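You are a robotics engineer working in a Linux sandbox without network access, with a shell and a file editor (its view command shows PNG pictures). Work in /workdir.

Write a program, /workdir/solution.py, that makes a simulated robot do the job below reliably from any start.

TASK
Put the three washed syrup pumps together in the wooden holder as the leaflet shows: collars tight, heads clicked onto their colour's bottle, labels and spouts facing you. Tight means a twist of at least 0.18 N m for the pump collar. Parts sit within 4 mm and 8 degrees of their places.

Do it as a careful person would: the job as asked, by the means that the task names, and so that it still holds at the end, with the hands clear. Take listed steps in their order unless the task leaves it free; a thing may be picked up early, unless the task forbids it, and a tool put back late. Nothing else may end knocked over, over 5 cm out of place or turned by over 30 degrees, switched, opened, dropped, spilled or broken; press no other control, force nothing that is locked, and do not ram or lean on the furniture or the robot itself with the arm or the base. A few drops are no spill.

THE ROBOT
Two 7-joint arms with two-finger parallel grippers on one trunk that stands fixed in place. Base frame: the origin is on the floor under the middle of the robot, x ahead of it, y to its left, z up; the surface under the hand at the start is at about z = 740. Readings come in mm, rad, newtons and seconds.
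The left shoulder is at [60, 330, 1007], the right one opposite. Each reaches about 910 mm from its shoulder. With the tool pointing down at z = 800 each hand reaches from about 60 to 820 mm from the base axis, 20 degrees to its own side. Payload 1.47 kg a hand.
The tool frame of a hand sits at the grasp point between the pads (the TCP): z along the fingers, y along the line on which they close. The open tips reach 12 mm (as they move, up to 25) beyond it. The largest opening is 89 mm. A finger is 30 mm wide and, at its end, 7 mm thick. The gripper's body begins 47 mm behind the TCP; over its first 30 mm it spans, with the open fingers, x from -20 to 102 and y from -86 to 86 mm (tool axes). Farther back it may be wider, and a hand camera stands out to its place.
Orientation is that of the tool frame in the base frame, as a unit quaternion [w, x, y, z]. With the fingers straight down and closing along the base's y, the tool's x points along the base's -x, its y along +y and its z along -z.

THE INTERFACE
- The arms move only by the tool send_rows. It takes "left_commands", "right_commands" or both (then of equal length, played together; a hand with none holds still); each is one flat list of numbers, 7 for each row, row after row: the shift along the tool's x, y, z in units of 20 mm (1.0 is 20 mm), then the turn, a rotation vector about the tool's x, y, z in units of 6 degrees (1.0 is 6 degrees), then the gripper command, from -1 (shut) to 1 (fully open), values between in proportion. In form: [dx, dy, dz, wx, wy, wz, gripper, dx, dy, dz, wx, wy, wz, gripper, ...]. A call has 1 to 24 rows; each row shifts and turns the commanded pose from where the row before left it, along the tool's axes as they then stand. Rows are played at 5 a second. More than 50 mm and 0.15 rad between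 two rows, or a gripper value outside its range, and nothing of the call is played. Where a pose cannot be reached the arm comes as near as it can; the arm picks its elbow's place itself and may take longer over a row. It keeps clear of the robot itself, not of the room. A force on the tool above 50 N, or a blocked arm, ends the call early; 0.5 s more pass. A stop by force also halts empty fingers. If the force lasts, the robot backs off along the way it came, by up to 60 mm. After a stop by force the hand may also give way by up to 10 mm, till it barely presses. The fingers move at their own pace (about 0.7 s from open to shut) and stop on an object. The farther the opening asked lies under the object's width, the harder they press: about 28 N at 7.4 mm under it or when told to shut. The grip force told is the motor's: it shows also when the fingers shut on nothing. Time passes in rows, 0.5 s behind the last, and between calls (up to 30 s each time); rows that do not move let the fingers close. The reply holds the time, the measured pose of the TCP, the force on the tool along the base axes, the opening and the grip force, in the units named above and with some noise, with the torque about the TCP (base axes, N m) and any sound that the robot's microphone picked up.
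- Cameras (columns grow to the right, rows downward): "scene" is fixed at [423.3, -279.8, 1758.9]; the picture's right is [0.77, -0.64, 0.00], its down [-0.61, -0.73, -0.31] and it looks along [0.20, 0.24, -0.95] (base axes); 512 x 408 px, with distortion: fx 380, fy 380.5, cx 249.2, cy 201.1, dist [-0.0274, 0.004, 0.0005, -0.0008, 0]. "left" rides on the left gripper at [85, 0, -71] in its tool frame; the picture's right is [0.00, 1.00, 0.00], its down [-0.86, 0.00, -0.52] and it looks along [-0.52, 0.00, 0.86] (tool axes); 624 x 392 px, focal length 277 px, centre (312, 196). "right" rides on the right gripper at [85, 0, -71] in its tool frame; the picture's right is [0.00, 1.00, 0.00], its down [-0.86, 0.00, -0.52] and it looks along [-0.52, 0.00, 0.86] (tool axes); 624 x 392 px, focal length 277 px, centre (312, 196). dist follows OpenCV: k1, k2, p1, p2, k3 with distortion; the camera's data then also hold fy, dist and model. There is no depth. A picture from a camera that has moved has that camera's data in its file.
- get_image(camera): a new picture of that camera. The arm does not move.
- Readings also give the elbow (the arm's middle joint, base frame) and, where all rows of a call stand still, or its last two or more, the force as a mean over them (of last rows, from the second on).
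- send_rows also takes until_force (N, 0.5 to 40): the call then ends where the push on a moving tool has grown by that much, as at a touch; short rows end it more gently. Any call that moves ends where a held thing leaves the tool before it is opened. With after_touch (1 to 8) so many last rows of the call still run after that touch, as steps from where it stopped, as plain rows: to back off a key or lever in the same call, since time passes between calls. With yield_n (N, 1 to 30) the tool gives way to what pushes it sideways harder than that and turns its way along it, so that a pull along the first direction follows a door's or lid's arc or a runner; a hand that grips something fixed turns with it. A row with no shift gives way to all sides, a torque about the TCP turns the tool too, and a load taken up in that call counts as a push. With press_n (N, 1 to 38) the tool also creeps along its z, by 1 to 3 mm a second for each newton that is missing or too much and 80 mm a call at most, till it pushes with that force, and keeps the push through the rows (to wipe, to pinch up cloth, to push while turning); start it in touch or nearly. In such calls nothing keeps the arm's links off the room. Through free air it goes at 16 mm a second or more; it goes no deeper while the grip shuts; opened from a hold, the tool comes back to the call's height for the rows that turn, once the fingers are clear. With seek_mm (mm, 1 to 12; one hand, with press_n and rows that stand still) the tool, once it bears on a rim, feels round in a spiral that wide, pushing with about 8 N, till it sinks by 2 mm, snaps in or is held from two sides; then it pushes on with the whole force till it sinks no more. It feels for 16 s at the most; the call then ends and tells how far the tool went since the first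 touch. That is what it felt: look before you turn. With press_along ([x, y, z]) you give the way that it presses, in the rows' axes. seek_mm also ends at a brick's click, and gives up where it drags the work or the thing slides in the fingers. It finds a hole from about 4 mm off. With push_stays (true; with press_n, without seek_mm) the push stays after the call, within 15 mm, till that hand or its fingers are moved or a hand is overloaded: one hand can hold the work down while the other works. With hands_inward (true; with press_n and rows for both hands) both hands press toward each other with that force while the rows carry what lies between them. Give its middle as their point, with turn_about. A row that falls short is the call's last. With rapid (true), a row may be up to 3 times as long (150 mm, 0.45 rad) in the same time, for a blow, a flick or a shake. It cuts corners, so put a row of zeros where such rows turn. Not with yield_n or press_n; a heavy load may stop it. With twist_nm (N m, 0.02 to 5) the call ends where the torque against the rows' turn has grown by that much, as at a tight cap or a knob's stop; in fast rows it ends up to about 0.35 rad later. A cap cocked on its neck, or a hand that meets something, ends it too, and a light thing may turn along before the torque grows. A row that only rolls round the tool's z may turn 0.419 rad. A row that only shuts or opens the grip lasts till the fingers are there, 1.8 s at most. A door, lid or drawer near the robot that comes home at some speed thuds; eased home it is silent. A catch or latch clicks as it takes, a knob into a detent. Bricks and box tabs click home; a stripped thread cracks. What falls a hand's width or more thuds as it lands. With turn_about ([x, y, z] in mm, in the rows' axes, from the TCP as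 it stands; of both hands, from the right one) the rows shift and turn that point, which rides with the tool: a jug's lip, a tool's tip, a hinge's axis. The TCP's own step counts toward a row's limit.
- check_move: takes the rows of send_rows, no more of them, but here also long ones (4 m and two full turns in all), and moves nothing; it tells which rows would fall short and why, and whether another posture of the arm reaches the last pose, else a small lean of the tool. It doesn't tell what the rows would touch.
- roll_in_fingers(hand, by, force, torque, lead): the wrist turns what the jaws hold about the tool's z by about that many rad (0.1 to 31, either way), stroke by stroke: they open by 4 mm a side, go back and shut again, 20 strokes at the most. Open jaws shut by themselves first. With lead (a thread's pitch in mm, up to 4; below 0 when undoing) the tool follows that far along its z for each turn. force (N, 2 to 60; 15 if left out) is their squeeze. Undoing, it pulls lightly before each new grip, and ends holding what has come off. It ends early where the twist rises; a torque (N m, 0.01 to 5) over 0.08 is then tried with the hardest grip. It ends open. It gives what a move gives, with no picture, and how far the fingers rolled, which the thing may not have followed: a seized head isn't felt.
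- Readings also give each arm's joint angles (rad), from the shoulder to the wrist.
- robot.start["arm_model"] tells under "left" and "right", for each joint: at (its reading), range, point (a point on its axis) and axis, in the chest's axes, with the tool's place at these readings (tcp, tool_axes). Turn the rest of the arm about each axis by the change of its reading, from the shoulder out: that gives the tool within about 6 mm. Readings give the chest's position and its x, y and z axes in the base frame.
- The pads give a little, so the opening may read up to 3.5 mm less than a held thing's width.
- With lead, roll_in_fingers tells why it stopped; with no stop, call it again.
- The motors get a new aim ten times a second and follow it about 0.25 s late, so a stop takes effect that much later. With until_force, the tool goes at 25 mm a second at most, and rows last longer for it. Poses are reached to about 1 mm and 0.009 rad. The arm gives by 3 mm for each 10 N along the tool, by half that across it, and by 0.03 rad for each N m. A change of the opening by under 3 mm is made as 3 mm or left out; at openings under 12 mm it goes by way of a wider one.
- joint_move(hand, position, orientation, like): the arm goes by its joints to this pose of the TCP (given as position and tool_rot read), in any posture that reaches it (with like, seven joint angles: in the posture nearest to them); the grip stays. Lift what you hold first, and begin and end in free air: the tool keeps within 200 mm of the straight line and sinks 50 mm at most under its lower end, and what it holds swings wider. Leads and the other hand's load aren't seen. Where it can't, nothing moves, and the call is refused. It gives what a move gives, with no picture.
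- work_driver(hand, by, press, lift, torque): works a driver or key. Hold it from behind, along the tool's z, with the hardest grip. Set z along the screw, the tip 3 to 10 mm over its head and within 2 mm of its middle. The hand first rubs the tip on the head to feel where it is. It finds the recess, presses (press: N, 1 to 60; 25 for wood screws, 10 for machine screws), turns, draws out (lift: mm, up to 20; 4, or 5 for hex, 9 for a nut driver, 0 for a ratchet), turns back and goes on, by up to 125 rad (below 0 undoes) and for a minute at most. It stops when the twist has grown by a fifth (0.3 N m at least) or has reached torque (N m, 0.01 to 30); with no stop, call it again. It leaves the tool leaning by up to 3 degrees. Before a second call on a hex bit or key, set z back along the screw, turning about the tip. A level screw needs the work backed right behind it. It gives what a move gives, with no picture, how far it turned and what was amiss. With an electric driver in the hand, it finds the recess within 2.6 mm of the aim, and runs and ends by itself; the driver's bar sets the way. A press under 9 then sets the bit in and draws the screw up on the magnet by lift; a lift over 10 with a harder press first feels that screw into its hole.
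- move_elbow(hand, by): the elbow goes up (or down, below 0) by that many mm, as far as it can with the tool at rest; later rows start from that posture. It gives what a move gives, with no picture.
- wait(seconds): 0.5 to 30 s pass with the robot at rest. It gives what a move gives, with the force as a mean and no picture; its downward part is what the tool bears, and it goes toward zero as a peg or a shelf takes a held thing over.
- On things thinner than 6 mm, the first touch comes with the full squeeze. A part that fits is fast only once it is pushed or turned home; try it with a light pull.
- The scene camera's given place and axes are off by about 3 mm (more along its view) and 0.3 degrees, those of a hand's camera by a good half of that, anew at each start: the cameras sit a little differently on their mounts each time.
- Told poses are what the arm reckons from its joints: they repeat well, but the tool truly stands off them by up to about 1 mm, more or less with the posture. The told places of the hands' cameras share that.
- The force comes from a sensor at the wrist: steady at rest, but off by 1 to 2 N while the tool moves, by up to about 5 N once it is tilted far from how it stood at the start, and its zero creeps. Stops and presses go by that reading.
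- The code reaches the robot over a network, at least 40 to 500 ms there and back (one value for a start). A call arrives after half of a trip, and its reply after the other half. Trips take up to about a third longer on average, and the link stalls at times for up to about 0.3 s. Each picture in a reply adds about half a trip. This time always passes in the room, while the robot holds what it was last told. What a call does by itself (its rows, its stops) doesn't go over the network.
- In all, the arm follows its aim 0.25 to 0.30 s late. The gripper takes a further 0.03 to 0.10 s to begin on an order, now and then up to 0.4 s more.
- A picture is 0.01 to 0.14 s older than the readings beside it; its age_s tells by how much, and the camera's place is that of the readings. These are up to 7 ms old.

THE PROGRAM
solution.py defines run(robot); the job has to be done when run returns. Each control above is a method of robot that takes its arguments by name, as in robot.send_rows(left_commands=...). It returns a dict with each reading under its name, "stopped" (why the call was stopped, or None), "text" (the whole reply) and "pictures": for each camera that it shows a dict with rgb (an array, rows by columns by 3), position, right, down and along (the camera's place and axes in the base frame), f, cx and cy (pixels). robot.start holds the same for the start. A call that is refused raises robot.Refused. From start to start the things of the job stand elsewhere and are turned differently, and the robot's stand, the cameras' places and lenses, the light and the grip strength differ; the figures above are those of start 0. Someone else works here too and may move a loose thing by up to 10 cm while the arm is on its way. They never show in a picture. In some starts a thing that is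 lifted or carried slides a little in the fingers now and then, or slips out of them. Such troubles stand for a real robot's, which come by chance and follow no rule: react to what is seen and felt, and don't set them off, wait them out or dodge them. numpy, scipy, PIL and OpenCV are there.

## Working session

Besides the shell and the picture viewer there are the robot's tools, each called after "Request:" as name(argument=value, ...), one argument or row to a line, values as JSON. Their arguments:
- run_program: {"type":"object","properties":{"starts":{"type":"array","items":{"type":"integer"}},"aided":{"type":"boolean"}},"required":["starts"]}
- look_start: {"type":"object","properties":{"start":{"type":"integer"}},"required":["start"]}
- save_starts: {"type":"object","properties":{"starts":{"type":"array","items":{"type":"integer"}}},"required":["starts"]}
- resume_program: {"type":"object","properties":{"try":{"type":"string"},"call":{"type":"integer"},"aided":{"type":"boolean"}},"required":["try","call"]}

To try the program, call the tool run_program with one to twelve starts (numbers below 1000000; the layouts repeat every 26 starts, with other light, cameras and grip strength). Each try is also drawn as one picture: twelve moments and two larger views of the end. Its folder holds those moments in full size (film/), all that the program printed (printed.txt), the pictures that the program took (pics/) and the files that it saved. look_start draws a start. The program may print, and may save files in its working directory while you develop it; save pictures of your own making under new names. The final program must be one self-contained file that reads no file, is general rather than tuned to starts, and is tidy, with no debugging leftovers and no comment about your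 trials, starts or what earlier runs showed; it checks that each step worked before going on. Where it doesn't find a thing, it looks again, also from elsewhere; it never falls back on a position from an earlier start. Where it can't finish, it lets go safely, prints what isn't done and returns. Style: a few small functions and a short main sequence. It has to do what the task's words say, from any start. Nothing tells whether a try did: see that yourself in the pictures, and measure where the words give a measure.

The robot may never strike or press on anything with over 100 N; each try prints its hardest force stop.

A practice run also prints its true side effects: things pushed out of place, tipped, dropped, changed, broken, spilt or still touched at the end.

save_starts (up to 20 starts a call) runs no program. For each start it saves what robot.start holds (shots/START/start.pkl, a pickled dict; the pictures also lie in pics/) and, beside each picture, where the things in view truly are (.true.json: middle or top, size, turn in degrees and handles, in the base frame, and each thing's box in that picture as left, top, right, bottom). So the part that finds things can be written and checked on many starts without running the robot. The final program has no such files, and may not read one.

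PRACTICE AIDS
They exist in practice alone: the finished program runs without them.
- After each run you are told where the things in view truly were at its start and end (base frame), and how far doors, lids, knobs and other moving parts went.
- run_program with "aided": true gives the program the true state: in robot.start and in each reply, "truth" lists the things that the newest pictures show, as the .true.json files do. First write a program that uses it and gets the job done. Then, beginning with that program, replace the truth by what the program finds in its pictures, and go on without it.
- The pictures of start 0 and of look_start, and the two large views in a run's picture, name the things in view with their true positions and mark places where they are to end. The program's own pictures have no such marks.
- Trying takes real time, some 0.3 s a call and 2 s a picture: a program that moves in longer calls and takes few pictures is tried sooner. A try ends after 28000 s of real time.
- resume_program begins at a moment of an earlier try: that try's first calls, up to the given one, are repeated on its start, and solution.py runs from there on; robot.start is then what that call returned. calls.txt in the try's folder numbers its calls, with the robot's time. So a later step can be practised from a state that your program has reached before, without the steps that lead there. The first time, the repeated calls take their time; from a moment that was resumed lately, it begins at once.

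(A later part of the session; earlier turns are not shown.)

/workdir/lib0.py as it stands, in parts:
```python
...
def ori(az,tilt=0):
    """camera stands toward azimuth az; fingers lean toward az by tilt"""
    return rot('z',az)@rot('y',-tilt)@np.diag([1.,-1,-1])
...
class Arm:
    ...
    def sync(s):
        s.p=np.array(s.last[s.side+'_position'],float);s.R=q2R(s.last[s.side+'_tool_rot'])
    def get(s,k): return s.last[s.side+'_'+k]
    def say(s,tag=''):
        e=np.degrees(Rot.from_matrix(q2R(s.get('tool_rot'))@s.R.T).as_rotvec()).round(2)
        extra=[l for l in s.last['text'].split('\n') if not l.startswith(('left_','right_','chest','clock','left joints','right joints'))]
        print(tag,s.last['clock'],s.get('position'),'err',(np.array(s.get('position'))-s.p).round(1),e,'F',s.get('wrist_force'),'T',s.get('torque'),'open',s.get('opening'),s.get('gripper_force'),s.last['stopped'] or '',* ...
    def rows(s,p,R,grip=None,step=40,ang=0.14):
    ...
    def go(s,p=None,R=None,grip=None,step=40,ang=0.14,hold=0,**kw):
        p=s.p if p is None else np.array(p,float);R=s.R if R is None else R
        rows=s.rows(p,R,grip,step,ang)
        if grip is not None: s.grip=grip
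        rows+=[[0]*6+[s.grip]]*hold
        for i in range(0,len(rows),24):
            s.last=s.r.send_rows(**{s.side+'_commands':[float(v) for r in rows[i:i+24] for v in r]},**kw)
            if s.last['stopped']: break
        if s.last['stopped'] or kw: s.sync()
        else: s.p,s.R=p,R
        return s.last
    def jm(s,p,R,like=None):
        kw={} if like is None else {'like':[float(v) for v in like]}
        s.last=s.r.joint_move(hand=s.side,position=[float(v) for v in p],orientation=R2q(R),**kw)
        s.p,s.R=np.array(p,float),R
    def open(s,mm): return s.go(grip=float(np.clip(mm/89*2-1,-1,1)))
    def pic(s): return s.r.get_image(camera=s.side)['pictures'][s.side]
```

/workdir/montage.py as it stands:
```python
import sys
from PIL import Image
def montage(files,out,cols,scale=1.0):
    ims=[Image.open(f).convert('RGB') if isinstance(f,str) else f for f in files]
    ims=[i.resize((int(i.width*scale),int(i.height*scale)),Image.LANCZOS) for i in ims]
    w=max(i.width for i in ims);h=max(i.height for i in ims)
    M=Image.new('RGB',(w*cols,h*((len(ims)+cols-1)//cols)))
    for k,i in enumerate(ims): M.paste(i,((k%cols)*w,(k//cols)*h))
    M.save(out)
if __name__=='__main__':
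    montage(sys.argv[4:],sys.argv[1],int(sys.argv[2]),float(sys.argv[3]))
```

View /workdir/v/a.png

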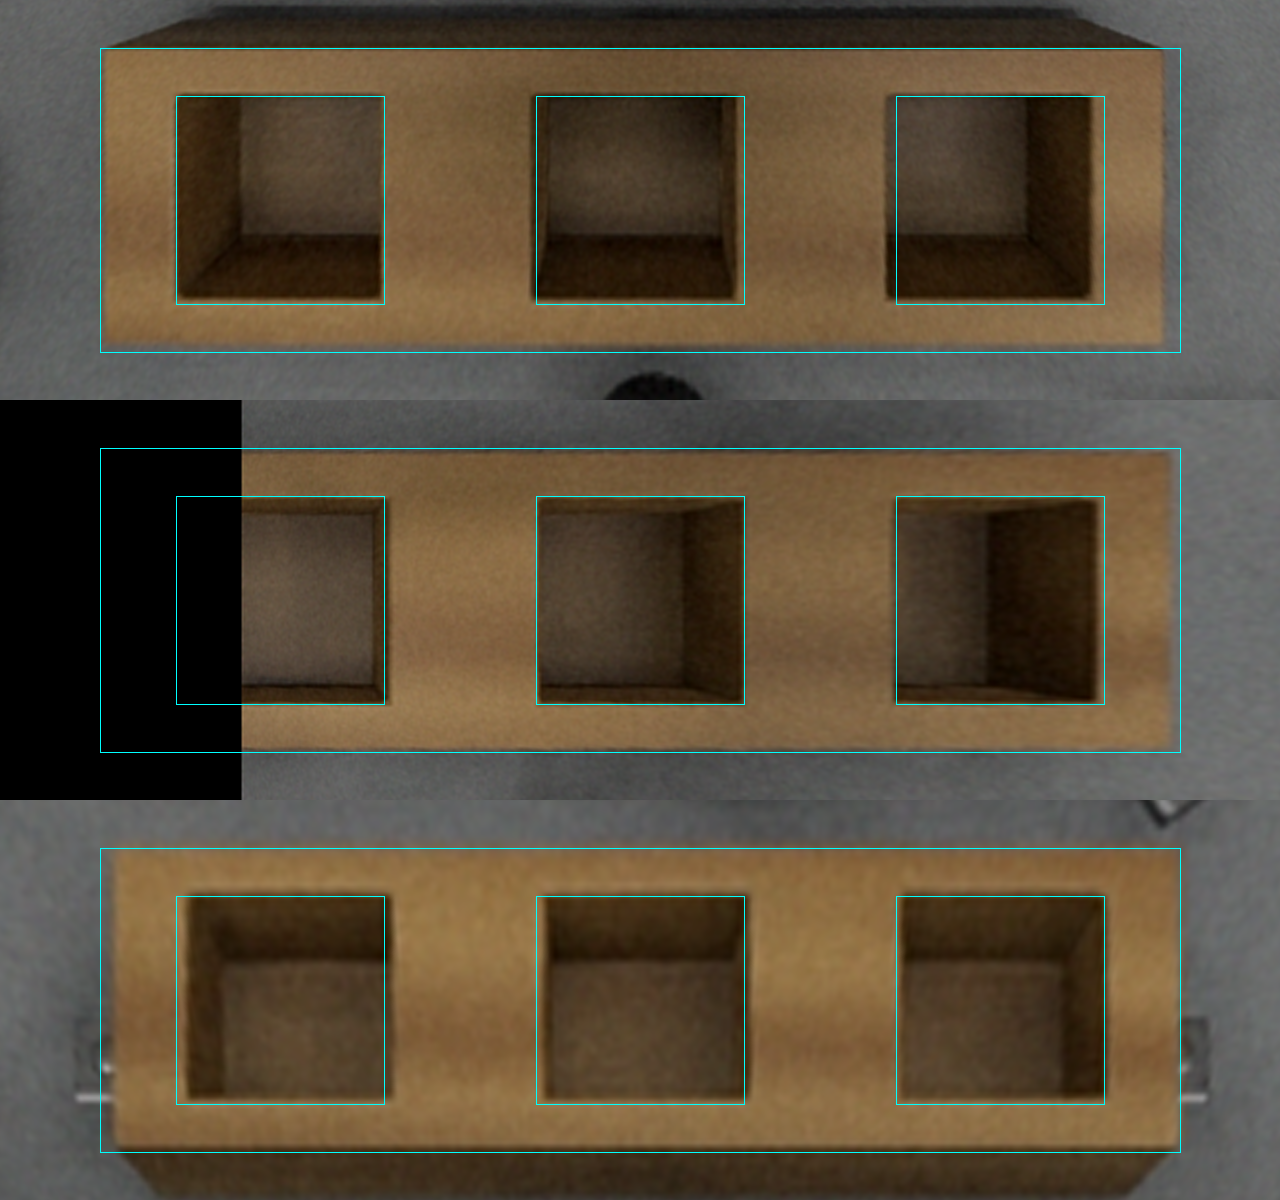

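```bash
cd /workdir; python3 - <<'E'
s=open('lib0.py').read()
s=s.replace("""        else: s.p,s.R=p,R
        return s.last""","""        else:
            s.p,s.R=p,R
            if np.linalg.norm(np.array(s.get('position'))-p)>4: s.say('SHORT');print(s.last['text'][-400:]);s.sync()
        return s.last""")
open('lib0.py','w').write(s)
E
cat > solution.py <<'E'
import sys,os
sys.path.insert(0,'/workdir')
from lib0 import *
def run(robot):
    a=Arm(robot,'right');l=Arm(robot,'left')
    a.jm([450,-200,1020],ori(0),[0.3,0,0,1.8,0,1.3,0])
    R=ori(90,-59);l.jm(np.array([550,230,900])-R@[85,0,-71],R,[0.3,0,0,1.8,0,1.3,1.5])
    H=[550,-10]
    def pick(p,az,op,z,up,pre=960):
        a.go([p[0],p[1],pre],ori(az));a.open(op);a.go([p[0],p[1],z+30]);a.go([p[0],p[1],z],step=15);a.open(0);a.say('grip')
        a.go([p[0],p[1],z+20],step=10);a.go([p[0],p[1],up])
    def put(z0,z1,az,f=8):
        a.go([*H,a.p[2]],ori(az));a.go([*H,z0],hold=2);a.say('over');a.pic();l.pic();a.go([*H,z1],until_force=f);a.say('down');a.go(hold=3);a.say('held');a.pic();l.pic()
    pick([654,-138],-75,50,875,930)
    put(920,860,90);a.open(50);a.go([*H,940]);a.pic();l.pic()
    pick([668,-249],36,45,896.5,1030)
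    put(1020,880,0);a.open(50);a.go([*H,950]);a.pic();l.pic()
    pick([438,-284],0,35,815,990)
    put(965,880,0,4);a.open(40);a.go([*H,960]);a.pic();l.pic()
    pick([464,-106],90,56,772,990)
    put(960,870,0,4)
    for i in range(4):
        a.last=robot.roll_in_fingers(hand='right',by=12,force=15,torque=0.25,lead=3);a.sync();a.say('roll');l.pic()
        if i==0: break
    a.grip=0.3;a.go([*H,980]);a.pic();l.pic()
E
```

```text
(no output)
```

Request:
run_program(
  starts=[0],
  aided=true,
)

```text
start 0: the program ran to its end; ended at 138 s after 79 calls; force stops 0; side effects: none; picture: runs/008_start0/film.png
truly, at the start (base frame, mm): vanilla pump bottle middle [654.0, -138.0, 803.0], turned 105.0 degrees; pump barrel middle [668.0, -249.0, 816.0], turned -54.0 degrees; pump piston middle [438.0, -284.0, 776.0], turned -96.0 degrees; cherry pump bottle middle [629.0, 150.0, 803.0], turned -42.0 degrees; pump barrel middle [698.0, -290.0, 816.0], turned -54.0 degrees; pump piston middle [432.0, -334.0, 776.0], turned -96.0 degrees; mint pump bottle middle [689.0, 259.0, 803.0], turned -112.0 degrees; pump barrel middle [727.0, -330.0, 816.0], turned -54.0 degrees; pump piston middle [427.0, -384.0, 776.0], turned -96.0 degrees; pump collar middle [689.0, 44.0, 753.0], turned 91.0 degrees; yellow pump head middle [706.0, -42.0, 752.0], turned -115.0 degrees; pump collar middle [464.0, -106.0, 753.0], turned 165.0 degrees; red pump head middle [510.0, 346.0, 752.0], turned -153.0 degrees; pump collar middle [620.0, 302.0, 753.0], turned -83.0 degrees; green pump head middle [749.0, 104.0, 752.0], turned 159.0 degrees; peg board middle [530.0, 180.0, 756.0], turned -90.0 degrees
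truly, at the end (base frame, mm): vanilla pump bottle middle [550.0, -10.0, 807.0], turned -90.0 degrees; pump piston middle [549.0, -11.0, 881.0], turned -89.0 degrees; cherry pump bottle middle [629.0, 150.0, 803.0], turned -42.0 degrees; pump barrel middle [697.0, -289.0, 816.0], turned -54.0 degrees; pump piston middle [432.0, -334.0, 776.0], turned -96.0 degrees; mint pump bottle middle [689.0, 259.0, 803.0], turned -112.0 degrees; pump barrel middle [726.0, -330.0, 816.0], turned -54.0 degrees; pump piston middle [427.0, -384.0, 776.0], turned -96.0 degrees; pump collar middle [689.0, 44.0, 753.0], turned 91.0 degrees; yellow pump head middle [706.0, -42.0, 752.0], turned -115.0 degrees; pump collar middle [550.0, -10.0, 877.0], turned -61.0 degrees; red pump head middle [510.0, 346.0, 752.0], turned -153.0 degrees; green pump head middle [749.0, 104.0, 752.0], turned 159.0 degrees; peg board middle [530.0, 180.0, 756.0], turned -90.0 degrees; drying stand middle [697.0, -290.0, 805.0], turned -54.0 degrees; leaflet middle [919.0, -100.0, 973.0], turned -90.0 degrees
, 1019.8] err [-0.3 -0.3 -0.2] [-0.11  0.23 -0.23] F [0.1, 0.2, -0.2] T [-0.01, 0.0, 0.0] open 27.2 28.0 
down 58.5 [549.5, -9.8, 899.3] err [0. 0. 0.] [0. 0. 0.] F [0.0, 0.0, -0.3] T [0.01, -0.01, 0.0] open 27.2 28.2 stopped in row 4 (right hand): the force on the tool changed by as much as was asked; the commanded pose now lies on the row's line, as far along as the tool got stopped in row 4 (right hand): the force on the tool changed by as much as was asked; the commanded pose now lies on the row's line, as far along as the tool got
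held 60.2 [549.4, -9.7, 899.6] err [-0.1  0.1  0.3] [0. 0. 0.] F [-0.1, 0.0, -0.3] T [0.0, -0.01, 0.0] open 27.2 27.5 
grip 72.7 [437.9, -284.6, 815.3] err [-0.1 -0.6  0.3] [-0.11  0.    0.  ] F [0.0, -0.1, -0.2] T [0.02, 0.0, 0.0] open 9.9 27.1 
over 79.6 [549.4, -10.4, 965.1] err [-0.6 -0.4  0.1] [ 0.    0.   -0.11] F [0.1, 0.1, -0.4] T [-0.02, 0.02, 0.0] open 9.9 27.8 
down 83.5 [549.8, -10.1, 922.8] err [0. 0. 0.] [0. 0. 0.] F [-0.3, 0.4, 0.2] T [-0.01, -0.03, 0.0] open 9.9 27.9 stopped in row 2 (right hand): the force on the tool changed by as much as was asked; the commanded pose now lies on the row's line, as far along as the tool got stopped in row 2 (right hand): the force on the tool changed by as much as was asked; the commanded pose now lies on the row's line, as far along as the tool got
held 85.2 [549.8, -10.2, 922.9] err [ 0.  -0.1  0.1] [0. 0. 0.] F [-0.2, 0.1, -0.1] T [-0.01, -0.02, 0.0] open 9.9 27.8 
grip 99.9 [464.2, -106.3, 771.7] err [ 0.2 -0.3 -0.3] [ 0.24 -0.08  0.16] F [-0.1, 0.1, 0.1] T [-0.01, -0.01, 0.01] open 34.9 28.4 
over 107.8 [550.1, -10.2, 960.3] err [ 0.1 -0.2  0.3] [0.11 0.11 0.  ] F [0.1, 0.1, -0.3] T [-0.01, 0.01, 0.0] open 34.9 28.4 
down 111.6 [550.6, -10.1, 922.2] err [0. 0. 0.] [0. 0. 0.] F [-0.2, 0.0, 0.8] T [0.02, -0.02, 0.0] open 34.9 27.6 stopped in row 2 (right hand): the force on the tool changed by as much as was asked; the commanded pose now lies on the row's line, as far along as the tool got stopped in row 2 (right hand): the force on the tool changed by as much as was asked; the commanded pose now lies on the row's line, as far along as the tool got
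held 113.3 [550.5, -10.0, 922.2] err [-0.1  0.1  0. ] [0. 0. 0.] F [-0.3, 0.1, 0.5] T [-0.01, -0.02, 0.0] open 34.9 28.3 
roll 134.6 [550.0, -10.0, 918.1] err [0. 0. 0.] [0. 0. 0.] F [0.0, 0.2, -0.3] T [-0.03, -0.01, 0.0] open 9.9 28.0 the grip shut on nothing fingers rolled: 2.269 strokes: 2 stopped: the grip shut on nothing
```

```bash
cd /workdir; head -7 runs/008_start0/printed.txt | cut -c1-200; cat runs/008_start0/calls.txt | tr '\n' ';'; python3 - <<'E'
from PIL import Image
import glob,json
from montage import montage
fs=[f for f in sorted(glob.glob('runs/008_start0/pics/*left.png')) if '000_' not in f]
print(fs)
montage([Image.open(f).rotate(180).crop((252,60,372,392)) for f in fs],'v/a.png',13,1.25)
fs=[f for f in sorted(glob.glob('runs/008_start0/pics/*right.png')) if '000_' not in f]
print(fs)
montage([Image.open(f).crop((202,80,422,340)) for f in fs[:12]],'v/b.png',6,1.4)
E
```

```text
grip 18.3 [654.0, -138.1, 875.2] err [ 0.  -0.1  0.2] [ 0.02 -0.16  0.11] F [0.1, -0.1, -0.2] T [0.01, 0.04, 0.01] open 28.0 27.7 
over 27.4 [549.5, -9.8, 920.1] err [-0.5  0.2  0.1] [0.   0.   0.32] F [0.0, 0.1, -0.6] T [-0.01, 0.0, 0.0] open 28.0 27.7 
down 31.4 [550.5, -10.0, 879.0] err [0. 0. 0.] [0. 0. 0.] F [-0.4, 0.1, 0.5] T [0.01, -0.04, 0.01] open 28.0 27.8 stopped in row 2 (right hand): the force on the tool changed by as much as was asked; 
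held 33.1 [550.6, -10.0, 879.0] err [0.1 0.  0. ] [0. 0. 0.] F [-0.1, -0.1, 0.0] T [0.02, -0.01, 0.0] open 28.0 27.7 
grip 44.8 [666.1, -250.0, 896.6] err [-1.9 -1.   0.1] [-0.07  0.22 -0.11] F [0.8, -2.0, 0.0] T [-0.02, -0.04, 0.0] open 27.2 27.5 
over 51.4 [549.7, -10.3, 1019.8] err [-0.3 -0.3 -0.2] [-0.11  0.23 -0.23] F [0.1, 0.2, -0.2] T [-0.01, 0.0, 0.0] open 27.2 28.0 
down 58.5 [549.5, -9.8, 899.3] err [0. 0. 0.] [0. 0. 0.] F [0.0, 0.0, -0.3] T [0.01, -0.01, 0.0] open 27.2 28.2 stopped in row 4 (right hand): the force on the tool changed by as much as was asked; th
1 4.2 s joint_move;2 9.5 s joint_move;3 12.6 s send_rows;4 14.3 s send_rows;5 15.6 s send_rows;6 16.8 s send_rows;7 18.3 s send_rows;8 19.6 s send_rows;9 20.8 s send_rows;10 25.9 s send_rows;11 27.4 s send_rows;12 27.7 s get_image;13 28.2 s get_image;14 31.4 s send_rows;15 33.1 s send_rows;16 33.4 s get_image;17 33.8 s get_image;18 35.3 s send_rows;19 36.5 s send_rows;20 36.8 s get_image;21 37.3 s get_image;22 39.7 s send_rows;23 41.0 s send_rows;24 42.1 s send_rows;25 43.4 s send_rows;26 44.8 s send_rows;27 46.1 s send_rows;28 47.6 s send_rows;29 49.9 s send_rows;30 51.4 s send_rows;31 51.7 s get_image;32 52.1 s get_image;33 58.5 s send_rows;34 60.2 s send_rows;35 60.5 s get_image;36 61.0 s get_image;37 62.4 s send_rows;38 63.7 s send_rows;39 64.0 s get_image;40 64.5 s get_image;41 67.3 s send_rows;42 68.6 s send_rows;43 70.1 s send_rows;44 71.4 s send_rows;45 72.7 s send_rows;46 73.9 s send_rows;47 75.6 s send_rows;48 78.1 s send_rows;49 79.6 s send_rows;50 79.9 s get_image;51 80.4 s get_image;52 83.5 s send_rows;53 85.2 s send_rows;54 85.6 s get_image;55 86.0 s get_image;56 87.5 s send_rows;57 89.3 s send_rows;58 89.6 s get_image;59 90.1 s get_image;60 94.4 s send_rows;61 95.6 s send_rows;62 97.3 s send_rows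;63 98.6 s send_rows;64 99.9 s send_rows;65 101.1 s send_rows;66 103.0 s send_rows;67 106.3 s send_rows;68 107.8 s send_rows;69 108.1 s get_image;70 108.6 s get_image;71 111.6 s send_rows;72 113.3 s send_rows;73 113.6 s get_image;74 114.1 s get_image;75 134.6 s roll_in_fingers;76 134.9 s get_image;77 136.9 s send_rows;78 137.2 s get_image;79 137.7 s get_image;['runs/008_start0/pics/017_left.png', 'runs/008_start0/pics/022_left.png', 'runs/008_start0/pics/027_left.png', 'runs/008_start0/pics/040_left.png', 'runs/008_start0/pics/045_left.png', 'runs/008_start0/pics/050_left.png', 'runs/008_start0/pics/063_left.png', 'runs/008_start0/pics/068_left.png', 'runs/008_start0/pics/073_left.png', 'runs/008_start0/pics/087_left.png', 'runs/008_start0/pics/092_left.png', 'runs/008_start0/pics/095_left.png', 'runs/008_start0/pics/098_left.png']
['runs/008_start0/pics/016_right.png', 'runs/008_start0/pics/021_right.png', 'runs/008_start0/pics/026_right.png', 'runs/008_start0/pics/039_right.png', 'runs/008_start0/pics/044_right.png', 'runs/008_start0/pics/049_right.png', 'runs/008_start0/pics/062_right.png', 'runs/008_start0/pics/067_right.png', 'runs/008_start0/pics/072_right.png', 'runs/008_start0/pics/086_right.png', 'runs/008_start0/pics/091_right.png', 'runs/008_start0/pics/097_right.png']
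```

View /workdir/v/a.png

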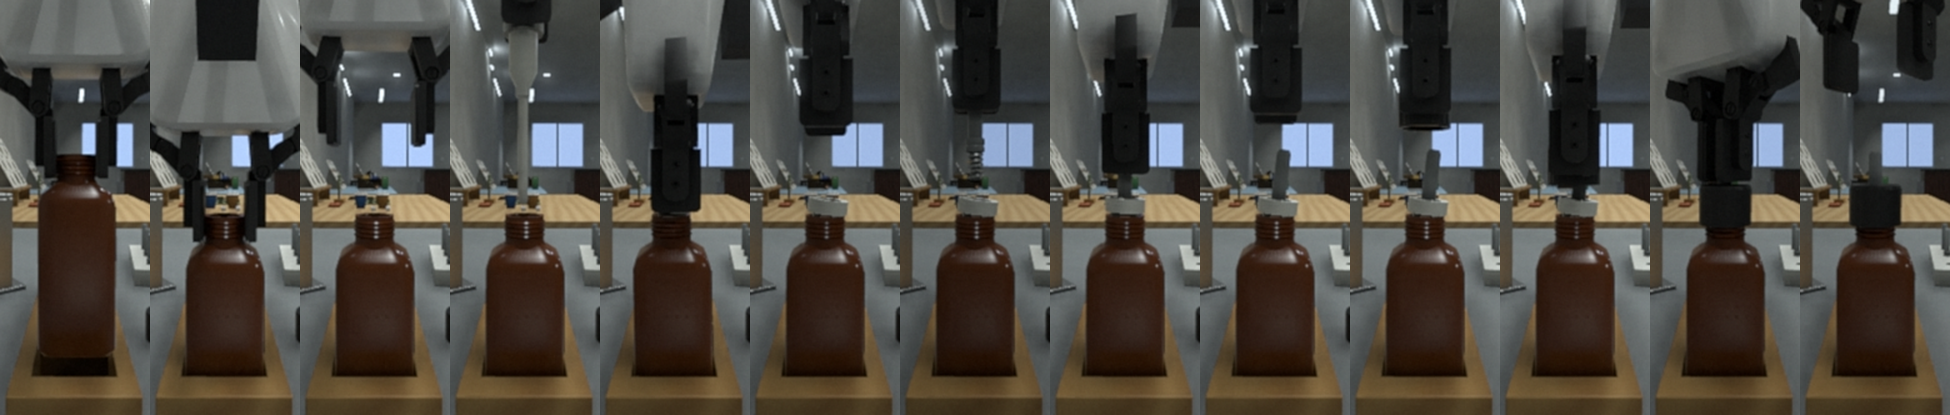

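View /workdir/v/b.png

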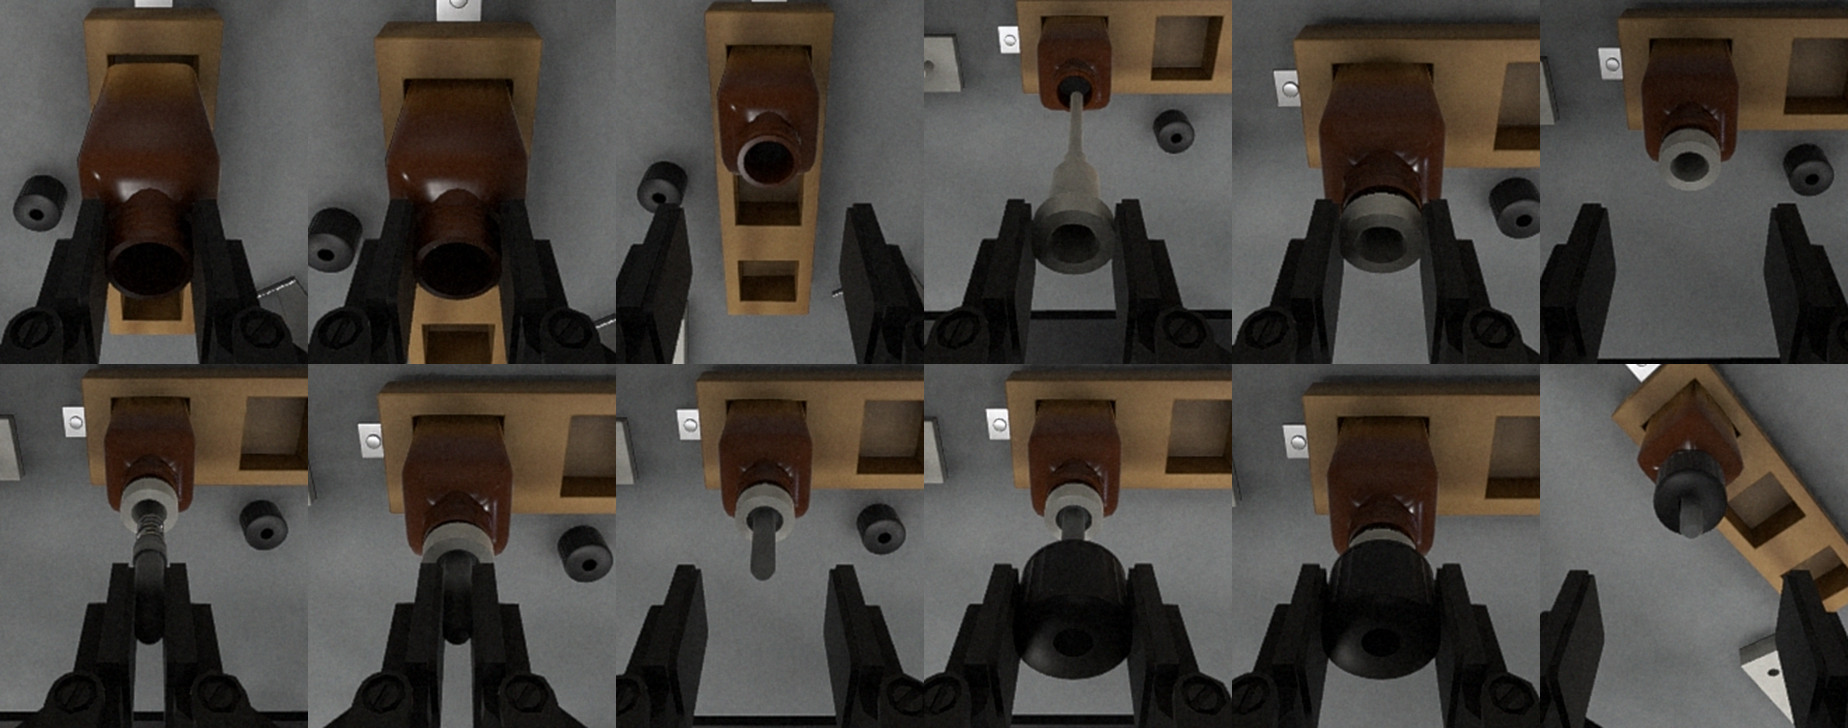

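```bash
cd /workdir; python3 - <<'E'
from PIL import Image
import glob,json
from montage import montage
fs=[f'runs/008_start0/pics/{k:03d}_left.png' for k in (27,40,45,50,73,98)]
montage([Image.open(f).rotate(180).crop((282,170,342,280)) for f in fs],'v/a.png',6,5)
E
ls runs/008_start0/pics | head -20
```

```text
000_left.json
000_left.png
000_right.json
000_right.png
000_scene.json
000_scene.png
016_right.json
016_right.png
017_left.json
017_left.png
021_right.json
021_right.png
022_left.json
022_left.png
026_right.json
026_right.png
027_left.json
027_left.png
039_right.json
039_right.png
```

View /workdir/v/a.png

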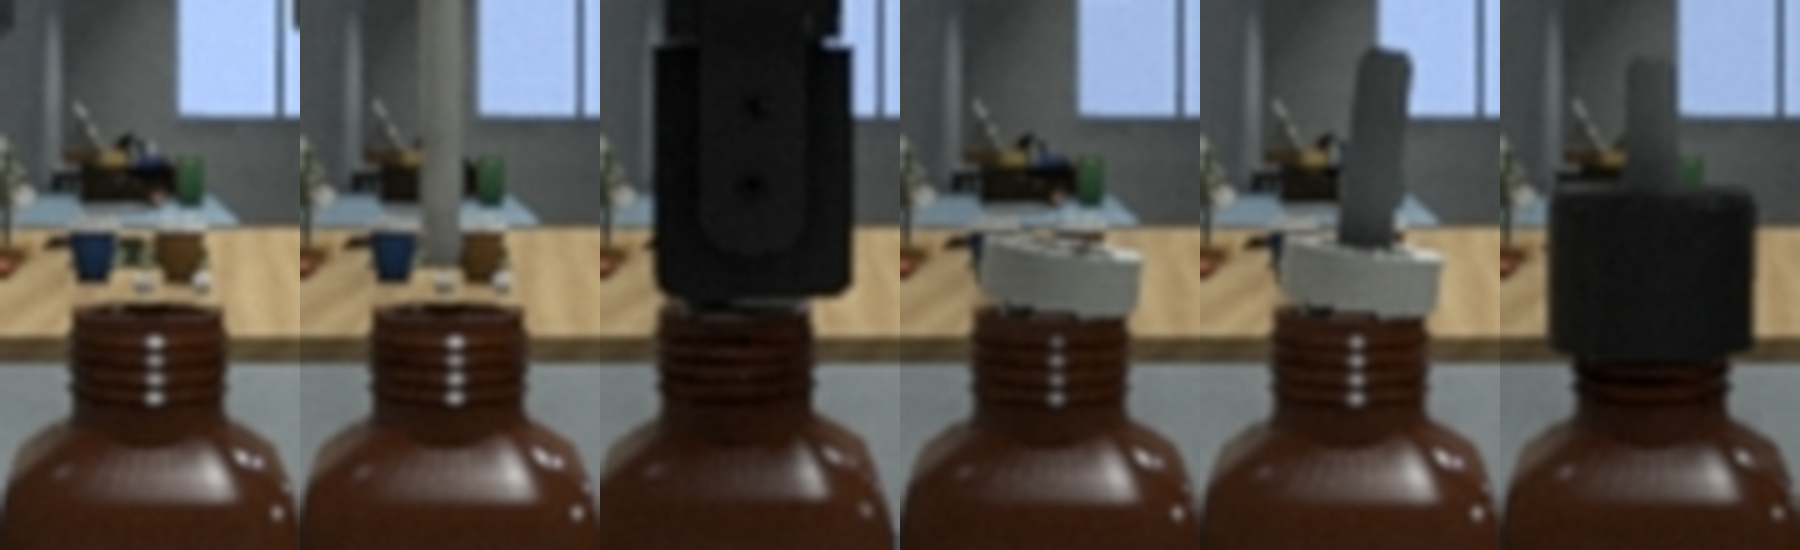

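```bash
cd /workdir; python3 - <<'E'
s=open('lib0.py').read()
s=s.replace("s.last['stopped'] or '',*extra)","*[e[:150] for e in extra])")
open('lib0.py','w').write(s)
E
cat > solution.py <<'E'
import sys,os
sys.path.insert(0,'/workdir')
from lib0 import *
def truth(r):
    t=r['truth']
    if isinstance(t,dict): t=t['things']
    print('   ',[(x['name'],x['centre'],x['yaw'],x['tilt']) for x in t if abs(x['centre'][0]-550)<30 and abs(x['centre'][1]+10)<30])
def run(robot):
    print(list(robot.start)); print(robot.start['truth'])
    a=Arm(robot,'right');l=Arm(robot,'left')
    H=[550,-10]
    def lp(): truth(robot.get_image(camera='left'))
    a.go([*H,960],ori(90));a.open(52);a.go([*H,892]);a.open(0);a.say('grip')
    for i in range(4):
        a.last=robot.roll_in_fingers(hand='right',by=8,force=15,torque=0.25,lead=3);a.sync();a.say('roll');print({k:v for k,v in a.last.items() if not k.startswith(('left','right','text','chest','truth'))});lp()
        if a.last['stopped']: break
    a.grip=0.3;a.go([*H,960]);a.go(R=ori(0));a.pic();lp()
    p=np.array([706,-42])+18*np.array([np.cos(np.radians(-25)),np.sin(np.radians(-25))])
    a.go([650,-50,900],ori(-25));a.open(50);a.go([*p,820]);a.say();a.pic();a.go([*p,772],step=15);a.say();a.open(0);a.say('grip');a.pic();a.go([*p,820]);a.go([650,-50,960]);a.go([*H,980],ori(0));a.go([*H,955]);a.pic();lp()
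    a.go([*H,900],until_force=3);a.say('touch');a.pic();lp()
    for i in range(14):
        a.go(a.p-[0,0,2],hold=2);a.say('push');lp()
        if a.get('wrist_force')[2]>35: break
    a.go([*H,940]);a.say('pull');lp()
    a.open(50);a.go([*H,990]);a.pic();lp()
E
```

```text
(no output)
```

Request:
resume_program(
  try="008_start0",
  call=77,
  aided=true,
)

```text
start 0: the program ran to its end; ended at 292 s after 64 calls; force stops 0; side effects: none; picture: runs/009_start0/film.png
truly, at the start (base frame, mm): vanilla pump bottle middle [654.0, -138.0, 803.0], turned 105.0 degrees; pump barrel middle [668.0, -249.0, 816.0], turned -54.0 degrees; pump piston middle [438.0, -284.0, 776.0], turned -96.0 degrees; cherry pump bottle middle [629.0, 150.0, 803.0], turned -42.0 degrees; pump barrel middle [698.0, -290.0, 816.0], turned -54.0 degrees; pump piston middle [432.0, -334.0, 776.0], turned -96.0 degrees; mint pump bottle middle [689.0, 259.0, 803.0], turned -112.0 degrees; pump barrel middle [727.0, -330.0, 816.0], turned -54.0 degrees; pump piston middle [427.0, -384.0, 776.0], turned -96.0 degrees; pump collar middle [689.0, 44.0, 753.0], turned 91.0 degrees; yellow pump head middle [706.0, -42.0, 752.0], turned -115.0 degrees; pump collar middle [464.0, -106.0, 753.0], turned 165.0 degrees; red pump head middle [510.0, 346.0, 752.0], turned -153.0 degrees; pump collar middle [620.0, 302.0, 753.0], turned -83.0 degrees; green pump head middle [749.0, 104.0, 752.0], turned 159.0 degrees; peg board middle [530.0, 180.0, 756.0], turned -90.0 degrees
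truly, at the end (base frame, mm): vanilla pump bottle middle [551.0, -9.0, 807.0], turned -90.0 degrees; pump piston middle [551.0, -9.0, 881.0], turned -11.0 degrees; cherry pump bottle middle [629.0, 150.0, 803.0], turned -42.0 degrees; pump barrel middle [697.0, -289.0, 816.0], turned -54.0 degrees; pump piston middle [432.0, -334.0, 776.0], turned -96.0 degrees; mint pump bottle middle [689.0, 259.0, 803.0], turned -112.0 degrees; pump barrel middle [726.0, -330.0, 816.0], turned -54.0 degrees; pump piston middle [427.0, -384.0, 776.0], turned -96.0 degrees; pump collar middle [689.0, 44.0, 753.0], turned 91.0 degrees; yellow pump head middle [532.0, -9.0, 913.0], turned -89.0 degrees; pump collar middle [551.0, -9.0, 868.0], turned -67.0 degrees; red pump head middle [510.0, 346.0, 752.0], turned -153.0 degrees; pump collar middle [620.0, 302.0, 753.0], turned -83.0 degrees; green pump head middle [749.0, 104.0, 752.0], turned 159.0 degrees; peg board middle [530.0, 180.0, 756.0], turned -90.0 degrees; drying stand middle [697.0, -290.0, 805.0], turned -54.0 degrees
[-0.0005, -0.0001, 1.0]]
push 282.5 [552.3, -8.5, 935.0] err [0. 0. 0.] [0. 0. 0.] F [-3.5, -2.4, 24.1] T [-0.11, 0.13, 0.0] open 28.0 28.2
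    [('vanilla pump bottle', [551.0, -9.0, 807.0], -89.0, 0), ('pump barrel', [550.0, -9.0, 816.0], -56.0, 0), ('pump piston', [551.0, -9.0, 881.0], -11.0, 1), ('yellow pump head', [534.0, -9.0, 913.0], -89.0, 0), ('pump collar', [551.0, -9.0, 868.0], -67.0, 0)]
push 284.4 [552.7, -8.3, 934.8] err [0.4 0.2 1.8] [ 0.   -0.11 -0.11] F [-3.7, -2.7, 26.3] T [-0.13, 0.11, 0.0] open 28.0 27.6
    [('vanilla pump bottle', [551.0, -9.0, 807.0], -90.0, 0), ('pump barrel', [551.0, -9.0, 816.0], -56.0, 0), ('pump piston', [552.0, -8.0, 881.0], -11.0, 2), ('yellow pump head', [534.0, -9.0, 913.0], -89.0, 1), ('pump collar', [551.0, -9.0, 868.0], -67.0, 0)]
SHORT 286.0 [551.2, -9.6, 934.6] err [ 1.2  0.4 -5.4] [ 0.11 -0.11  0.  ] F [1.3, 1.1, 14.9] T [0.04, -0.12, 0.01] open 28.0 27.7
009]
right_wrist_force: [1.3, 1.1, 14.9]
right_torque: [0.04, -0.12, 0.01]
right_opening: 28.0
right_gripper_force: 27.7
right_joint angles: [0.482, 0.405, 0.117, 1.609, -0.054, 1.11, 0.606]
right_elbow: [202.0, -248.9, 1255.9]
right joints allow a turn about the tool's z of: [2.618, -4.189]
chest position: [-0.3, -0.1, 1006.8]
chest axes: [[1.0, 0.0, 0.0002], [0.0, 1.0, 0.0], [-0.0002, 0.0, 1.0]]
pull 286.0 [551.2, -9.6, 934.6] err [0. 0. 0.] [0. 0. 0.] F [1.3, 1.1, 14.9] T [0.04, -0.12, 0.01] open 28.0 27.7
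    [('vanilla pump bottle', [551.0, -9.0, 807.0], -90.0, 0), ('pump barrel', [551.0, -9.0, 816.0], -56.0, 0), ('pump piston', [551.0, -9.0, 881.0], -11.0, 0), ('yellow pump head', [533.0, -10.0, 913.0], -89.0, 1), ('pump collar', [551.0, -9.0, 868.0], -67.0, 0)]
SHORT 290.6 [547.9, -11.3, 978.6] err [ -2.1  -1.3 -11.4] [-0.46  1.03  0.  ] F [0.0, 0.3, 0.0] T [-0.05, -0.01, -0.01] open 50.4 0.0
, 0.0]
right_wrist_force: [0.0, 0.3, 0.0]
right_torque: [-0.05, -0.01, -0.01]
right_opening: 50.4
right_gripper_force: 0.0
right_joint angles: [0.482, 0.382, 0.12, 1.511, -0.047, 1.251, 0.602]
right_elbow: [197.1, -251.1, 1259.9]
right joints allow a turn about the tool's z of: [2.618, -3.84]
chest position: [0.0, -0.1, 1006.8]
chest axes: [[1.0, 0.0, -0.0001], [0.0, 1.0, 0.0], [0.0001, 0.0, 1.0]]
    [('vanilla pump bottle', [551.0, -9.0, 807.0], -90.0, 0), ('pump barrel', [551.0, -9.0, 816.0], -56.0, 0), ('pump piston', [551.0, -9.0, 881.0], -11.0, 0), ('yellow pump head', [532.0, -9.0, 913.0], -89.0, 1), ('pump collar', [551.0, -9.0, 868.0], -67.0, 0)]
```

```bash
cd /workdir; grep -v -E '^(right|chest|[0-9,. -]+\])' runs/009_start0/printed.txt | sed -e "s/('vanilla pump bottle'/(B/; s/'pump //g; s/\.0\b//g" | cut -c1-260 | tail -n +3 | head -48;  python3 - <<'E'
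from PIL import Image
import glob,json
from montage import montage
fs=[f for f in sorted(glob.glob('runs/009_start0/pics/*left.png')) if '000_' not in f]
print(len(fs))
montage([Image.open(f).rotate(180).crop((262,120,382,280)) for f in fs[:8]+fs[-2:]],'v/a.png',5,3)
E
```

```text
grip 143.3 [550, -10.3, 891.6] err [ 0.  -0.3 -0.4] [-0.   -0.16  0.16] F [-0.1, 0.3, -0.1] T [-0.05, -0.03, 0] open 36 27.7
roll 173.7 [550.2, -10.2, 888.7] err [0. 0. 0.] [0. 0. 0.] F [0, 0.1, -0.4] T [-0.02, 0, 0.01] open 54 0 fingers rolled: 7.994 strokes: 4
{'stopped': None, 'clock': 173.7, 'fingers rolled': 7.994, 'strokes': 4, 'pictures': {}}
    [(B, [550, -10, 807], -92, 0), (barrel', [550, -10, 816], -56, 0), (piston', [550, -9, 881], -42, 0), (collar', [550, -10, 874], -158, 0)]
roll 205.4 [550.8, -9.8, 885.7] err [0. 0. 0.] [0. 0. 0.] F [0, 0.1, -0.4] T [0, -0.01, 0] open 54 0.1 fingers rolled: 7.994 strokes: 4
{'stopped': None, 'clock': 205.4, 'fingers rolled': 7.994, 'strokes': 4, 'pictures': {}}
    [(B, [551, -10, 807], -90, 0), (barrel', [551, -11, 816], -55, 0), (piston', [551, -11, 881], -40, 0), (collar', [551, -10, 870], 103, 0)]
roll 231.7 [550.9, -10.4, 884.4] err [0. 0. 0.] [0. 0. 0.] F [-0.2, 0.1, -0.1] T [-0.01, -0.02, 0] open 54 0.1 fingers rolled: 2.915 strokes: 3 stopped: the twist at the wrist rose to the torque asked for
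{'stopped': 'the twist at the wrist rose to the torque asked for', 'clock': 231.7, 'fingers rolled': 2.915, 'strokes': 3, 'pictures': {}}
    [(B, [550, -10, 807], -88, 0), (barrel', [550, -10, 816], -54, 0), (piston', [550, -10, 881], -11, 0), (collar', [550, -10, 868], -65, 0)]
    [(B, [550, -10, 807], -88, 0), (barrel', [550, -10, 816], -54, 0), (piston', [550, -10, 881], -11, 0), (collar', [550, -10, 868], -65, 0)]
 242.3 [722.5, -48.9, 821.5] err [0.2 0.7 1.5] [0.14 0.09 0.04] F [-0.2, 0.2, -0.5] T [-0.03, -0.03, 0] open 50 0
 244.4 [722.7, -48.8, 774.9] err [0.4 0.8 2.9] [-0.05 -0.22  0.04] F [0.1, -0.1, 1.4] T [-0.08, -0.15, 0] open 50 0.1
grip 245.9 [723.5, -48.1, 774.5] err [1.2 1.5 2.5] [-0.3  -0.29 -0.07] F [-1.5, -0.3, 2] T [-0.05, -0.33, -0.07] open 28 27.7
    [(B, [550, -10, 807], -88, 0), (barrel', [550, -10, 816], -54, 0), (piston', [550, -10, 881], -11, 0), ('yellow pump head', [531, -11, 932], -89, 0), (collar', [550, -10, 868], -65, 0)]
touch 256.6 [550.7, -9.8, 943] err [0. 0. 0.] [0. 0. 0.] F [0.1, 0.2, -0.5] T [-0.02, -0.01, 0] open 28 28.1 stopped in row 1 (right hand): the force on the tool changed by as much as was asked; the commanded pose now lies on the row's line, as far along as t
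    [(B, [550, -10, 807], -88, 0), (barrel', [550, -10, 816], -54, 0), (piston', [550, -10, 882], -11, 1), ('yellow pump head', [532, -10, 921], -89, 0), (collar', [550, -10, 868], -66, 0)]
push 259 [550.6, -10, 941.8] err [-0.1 -0.2  0.8] [ 0.   -0.11  0.  ] F [0.3, 0.3, 1.6] T [-0.01, -0.03, 0] open 28 28.3
    [(B, [550, -10, 807], -88, 0), (barrel', [550, -10, 816], -55, 0), (piston', [549, -10, 881], -11, 1), ('yellow pump head', [532, -10, 920], -89, 0), (collar', [550, -10, 868], -66, 0)]
push 260.9 [550.8, -9.6, 941.7] err [0.1 0.2 2.7] [ 0.12 -0.23  0.  ] F [-0.2, 0, 4.7] T [0, -0.01, 0] open 28 27.9
    [(B, [550, -10, 807], -88, 0), (barrel', [550, -10, 816], -55, 0), (piston', [550, -10, 881], -11, 1), ('yellow pump head', [532, -10, 920], -89, 0), (collar', [550, -10, 868], -66, 0)]
SHORT 262.9 [550.7, -10, 941.1] err [ 0.  -0.2  4.1] [ 0.12 -0.23  0.  ] F [-0.1, 0.1, 6.2] T [-0.01, 0.02, 0.01] open 28 28.1
push 262.9 [550.7, -10, 941.1] err [0. 0. 0.] [0. 0. 0.] F [-0.1, 0.1, 6.2] T [-0.01, 0.02, 0.01] open 28 28.1
    [(B, [550, -10, 807], -88, 0), (barrel', [550, -10, 816], -55, 0), (piston', [550, -10, 881], -11, 1), ('yellow pump head', [532, -10, 919], -89, 0), (collar', [550, -10, 868], -66, 0)]
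push 264.8 [550.8, -10, 940.7] err [0.1 0.  1.6] [ 0.11 -0.11  0.  ] F [-0.4, 0.1, 8.1] T [-0.02, 0, 0.01] open 28 27.8
    [(B, [550, -10, 807], -88, 0), (barrel', [550, -10, 816], -55, 0), (piston', [550, -10, 881], -11, 1), ('yellow pump head', [532, -10, 918], -89, 0), (collar', [550, -10, 868], -66, 0)]
push 266.8 [551.1, -10, 940.6] err [0.4 0.  3.5] [ 0.12 -0.23  0.  ] F [-0.6, -0.1, 9.5] T [0, -0.01, 0] open 28 28
    [(B, [550, -10, 807], -88, 0), (barrel', [550, -10, 816], -55, 0), (piston', [550, -10, 881], -11, 1), ('yellow pump head', [533, -10, 918], -89, 0), (collar', [550, -10, 868], -66, 0)]
SHORT 268.7 [551.3, -8.8, 939.6] err [0.6 1.2 4.5] [ 0.12 -0.23  0.  ] F [-0.5, -0.6, 11.6] T [0, -0.01, 0.01] open 28 28.3
]
push 268.7 [551.3, -8.8, 939.6] err [0. 0. 0.] [0. 0. 0.] F [-0.5, -0.6, 11.6] T [0, -0.01, 0.01] open 28 28.3
    [(B, [550, -10, 807], -88, 0), (barrel', [550, -10, 816], -55, 0), (piston', [551, -9, 881], -11, 1), ('yellow pump head', [533, -9, 917], -89, 0), (collar', [550, -10, 868], -66, 0)]
push 270.6 [551.5, -9.1, 939.4] err [ 0.2 -0.3  1.8] [ 0.12 -0.11 -0.11] F [-1, -0.3, 13.5] T [-0.02, -0.01, 0.01] open 28 28.1
    [(B, [550, -10, 807], -88, 0), (barrel', [550, -10, 816], -55, 0), (piston', [551, -9, 881], -11, 1), ('yellow pump head', [533, -10, 917], -89, 0), (collar', [550, -10, 868], -66, 0)]
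push 272.6 [551.5, -9.4, 938.9] err [ 0.2 -0.6  3.3] [ 0.12 -0.23 -0.11] F [-1.6, -0.9, 15.9] T [-0.03, 0.02, 0] open 28 27.4
    [(B, [550, -10, 807], -88, 0), (barrel', [550, -10, 816], -55, 0), (piston', [551, -9, 881], -11, 1), ('yellow pump head', [533, -9, 917], -89, 0), (collar', [550, -10, 868], -66, 0)]
push 274.6 [551.6, -9.2, 935] err [ 0.3 -0.4  1.4] [0.11 0.   0.  ] F [-1.4, -0.5, 13.8] T [-0.03, 0.07, 0.01] open 28 28.1 heard: snap
    [(B, [550, -10, 807], -88, 0), (barrel', [550, -10, 816], -55, 0), (piston', [551, -9, 881], -11, 1), ('yellow pump head', [533, -10, 913], -89, 0), (collar', [550, -10, 868], -66, 0)]
push 276.6 [551.7, -9.2, 935] err [ 0.4 -0.4  3.4] [0.11 0.   0.  ] F [-2.3, -1.1, 16.7] T [-0.05, 0.12, 0] open 28 28.1
    [(B, [550, -10, 807], -89, 0), (barrel', [550, -10, 816], -55, 0), (piston', [551, -9, 881], -11, 1), ('yellow pump head', [533, -10, 913], -89, 0), (collar', [550, -10, 868], -66, 0)]
SHORT 278.6 [551.8, -8.9, 935] err [ 0.5 -0.1  5.4] [ 0.12 -0.23 -0.11] F [-2.6, -2.1, 19.4] T [-0.11, 0.12, 0] open 28 27.8
mean force: [-2.63, -2.04, 19.22]
push 278.6 [551.8, -8.9, 935] err [0. 0. 0.] [0. 0. 0.] F [-2.6, -2.1, 19.4] T [-0.11, 0.12, 0] open 28 27.8
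    [(B, [550, -10, 807], -89, 0), (barrel', [550, -9, 816], -55, 0), (piston', [551, -9, 881], -11, 1), ('yellow pump head', [533, -9, 913], -89, 0), (collar', [550, -9, 868], -66, 0)]
push 280.5 [552.4, -8.7, 935.1] err [0.6 0.2 2.1] [0.11 0.   0.  ] F [-3.5, -2.1, 21.8] T [-0.11, 0.15, 0] open 28 27.8
    [(B, [551, -9, 807], -89, 0), (barrel', [550, -9, 817], -55, 0), (piston', [552, -9, 881], -11, 1), ('yellow pump head', [534, -9, 913], -89, 0), (collar', [551, -9, 869], -66, 0)]
SHORT 282.5 [552.3, -8.5, 935] err [0.5 0.4 4. ] [ 0.11 -0.23  0.11] F [-3.5, -2.4, 24.1] T [-0.11, 0.13, 0] open 28 28.2
mean force: [-3.55, -2.42, 24.14]
22
```

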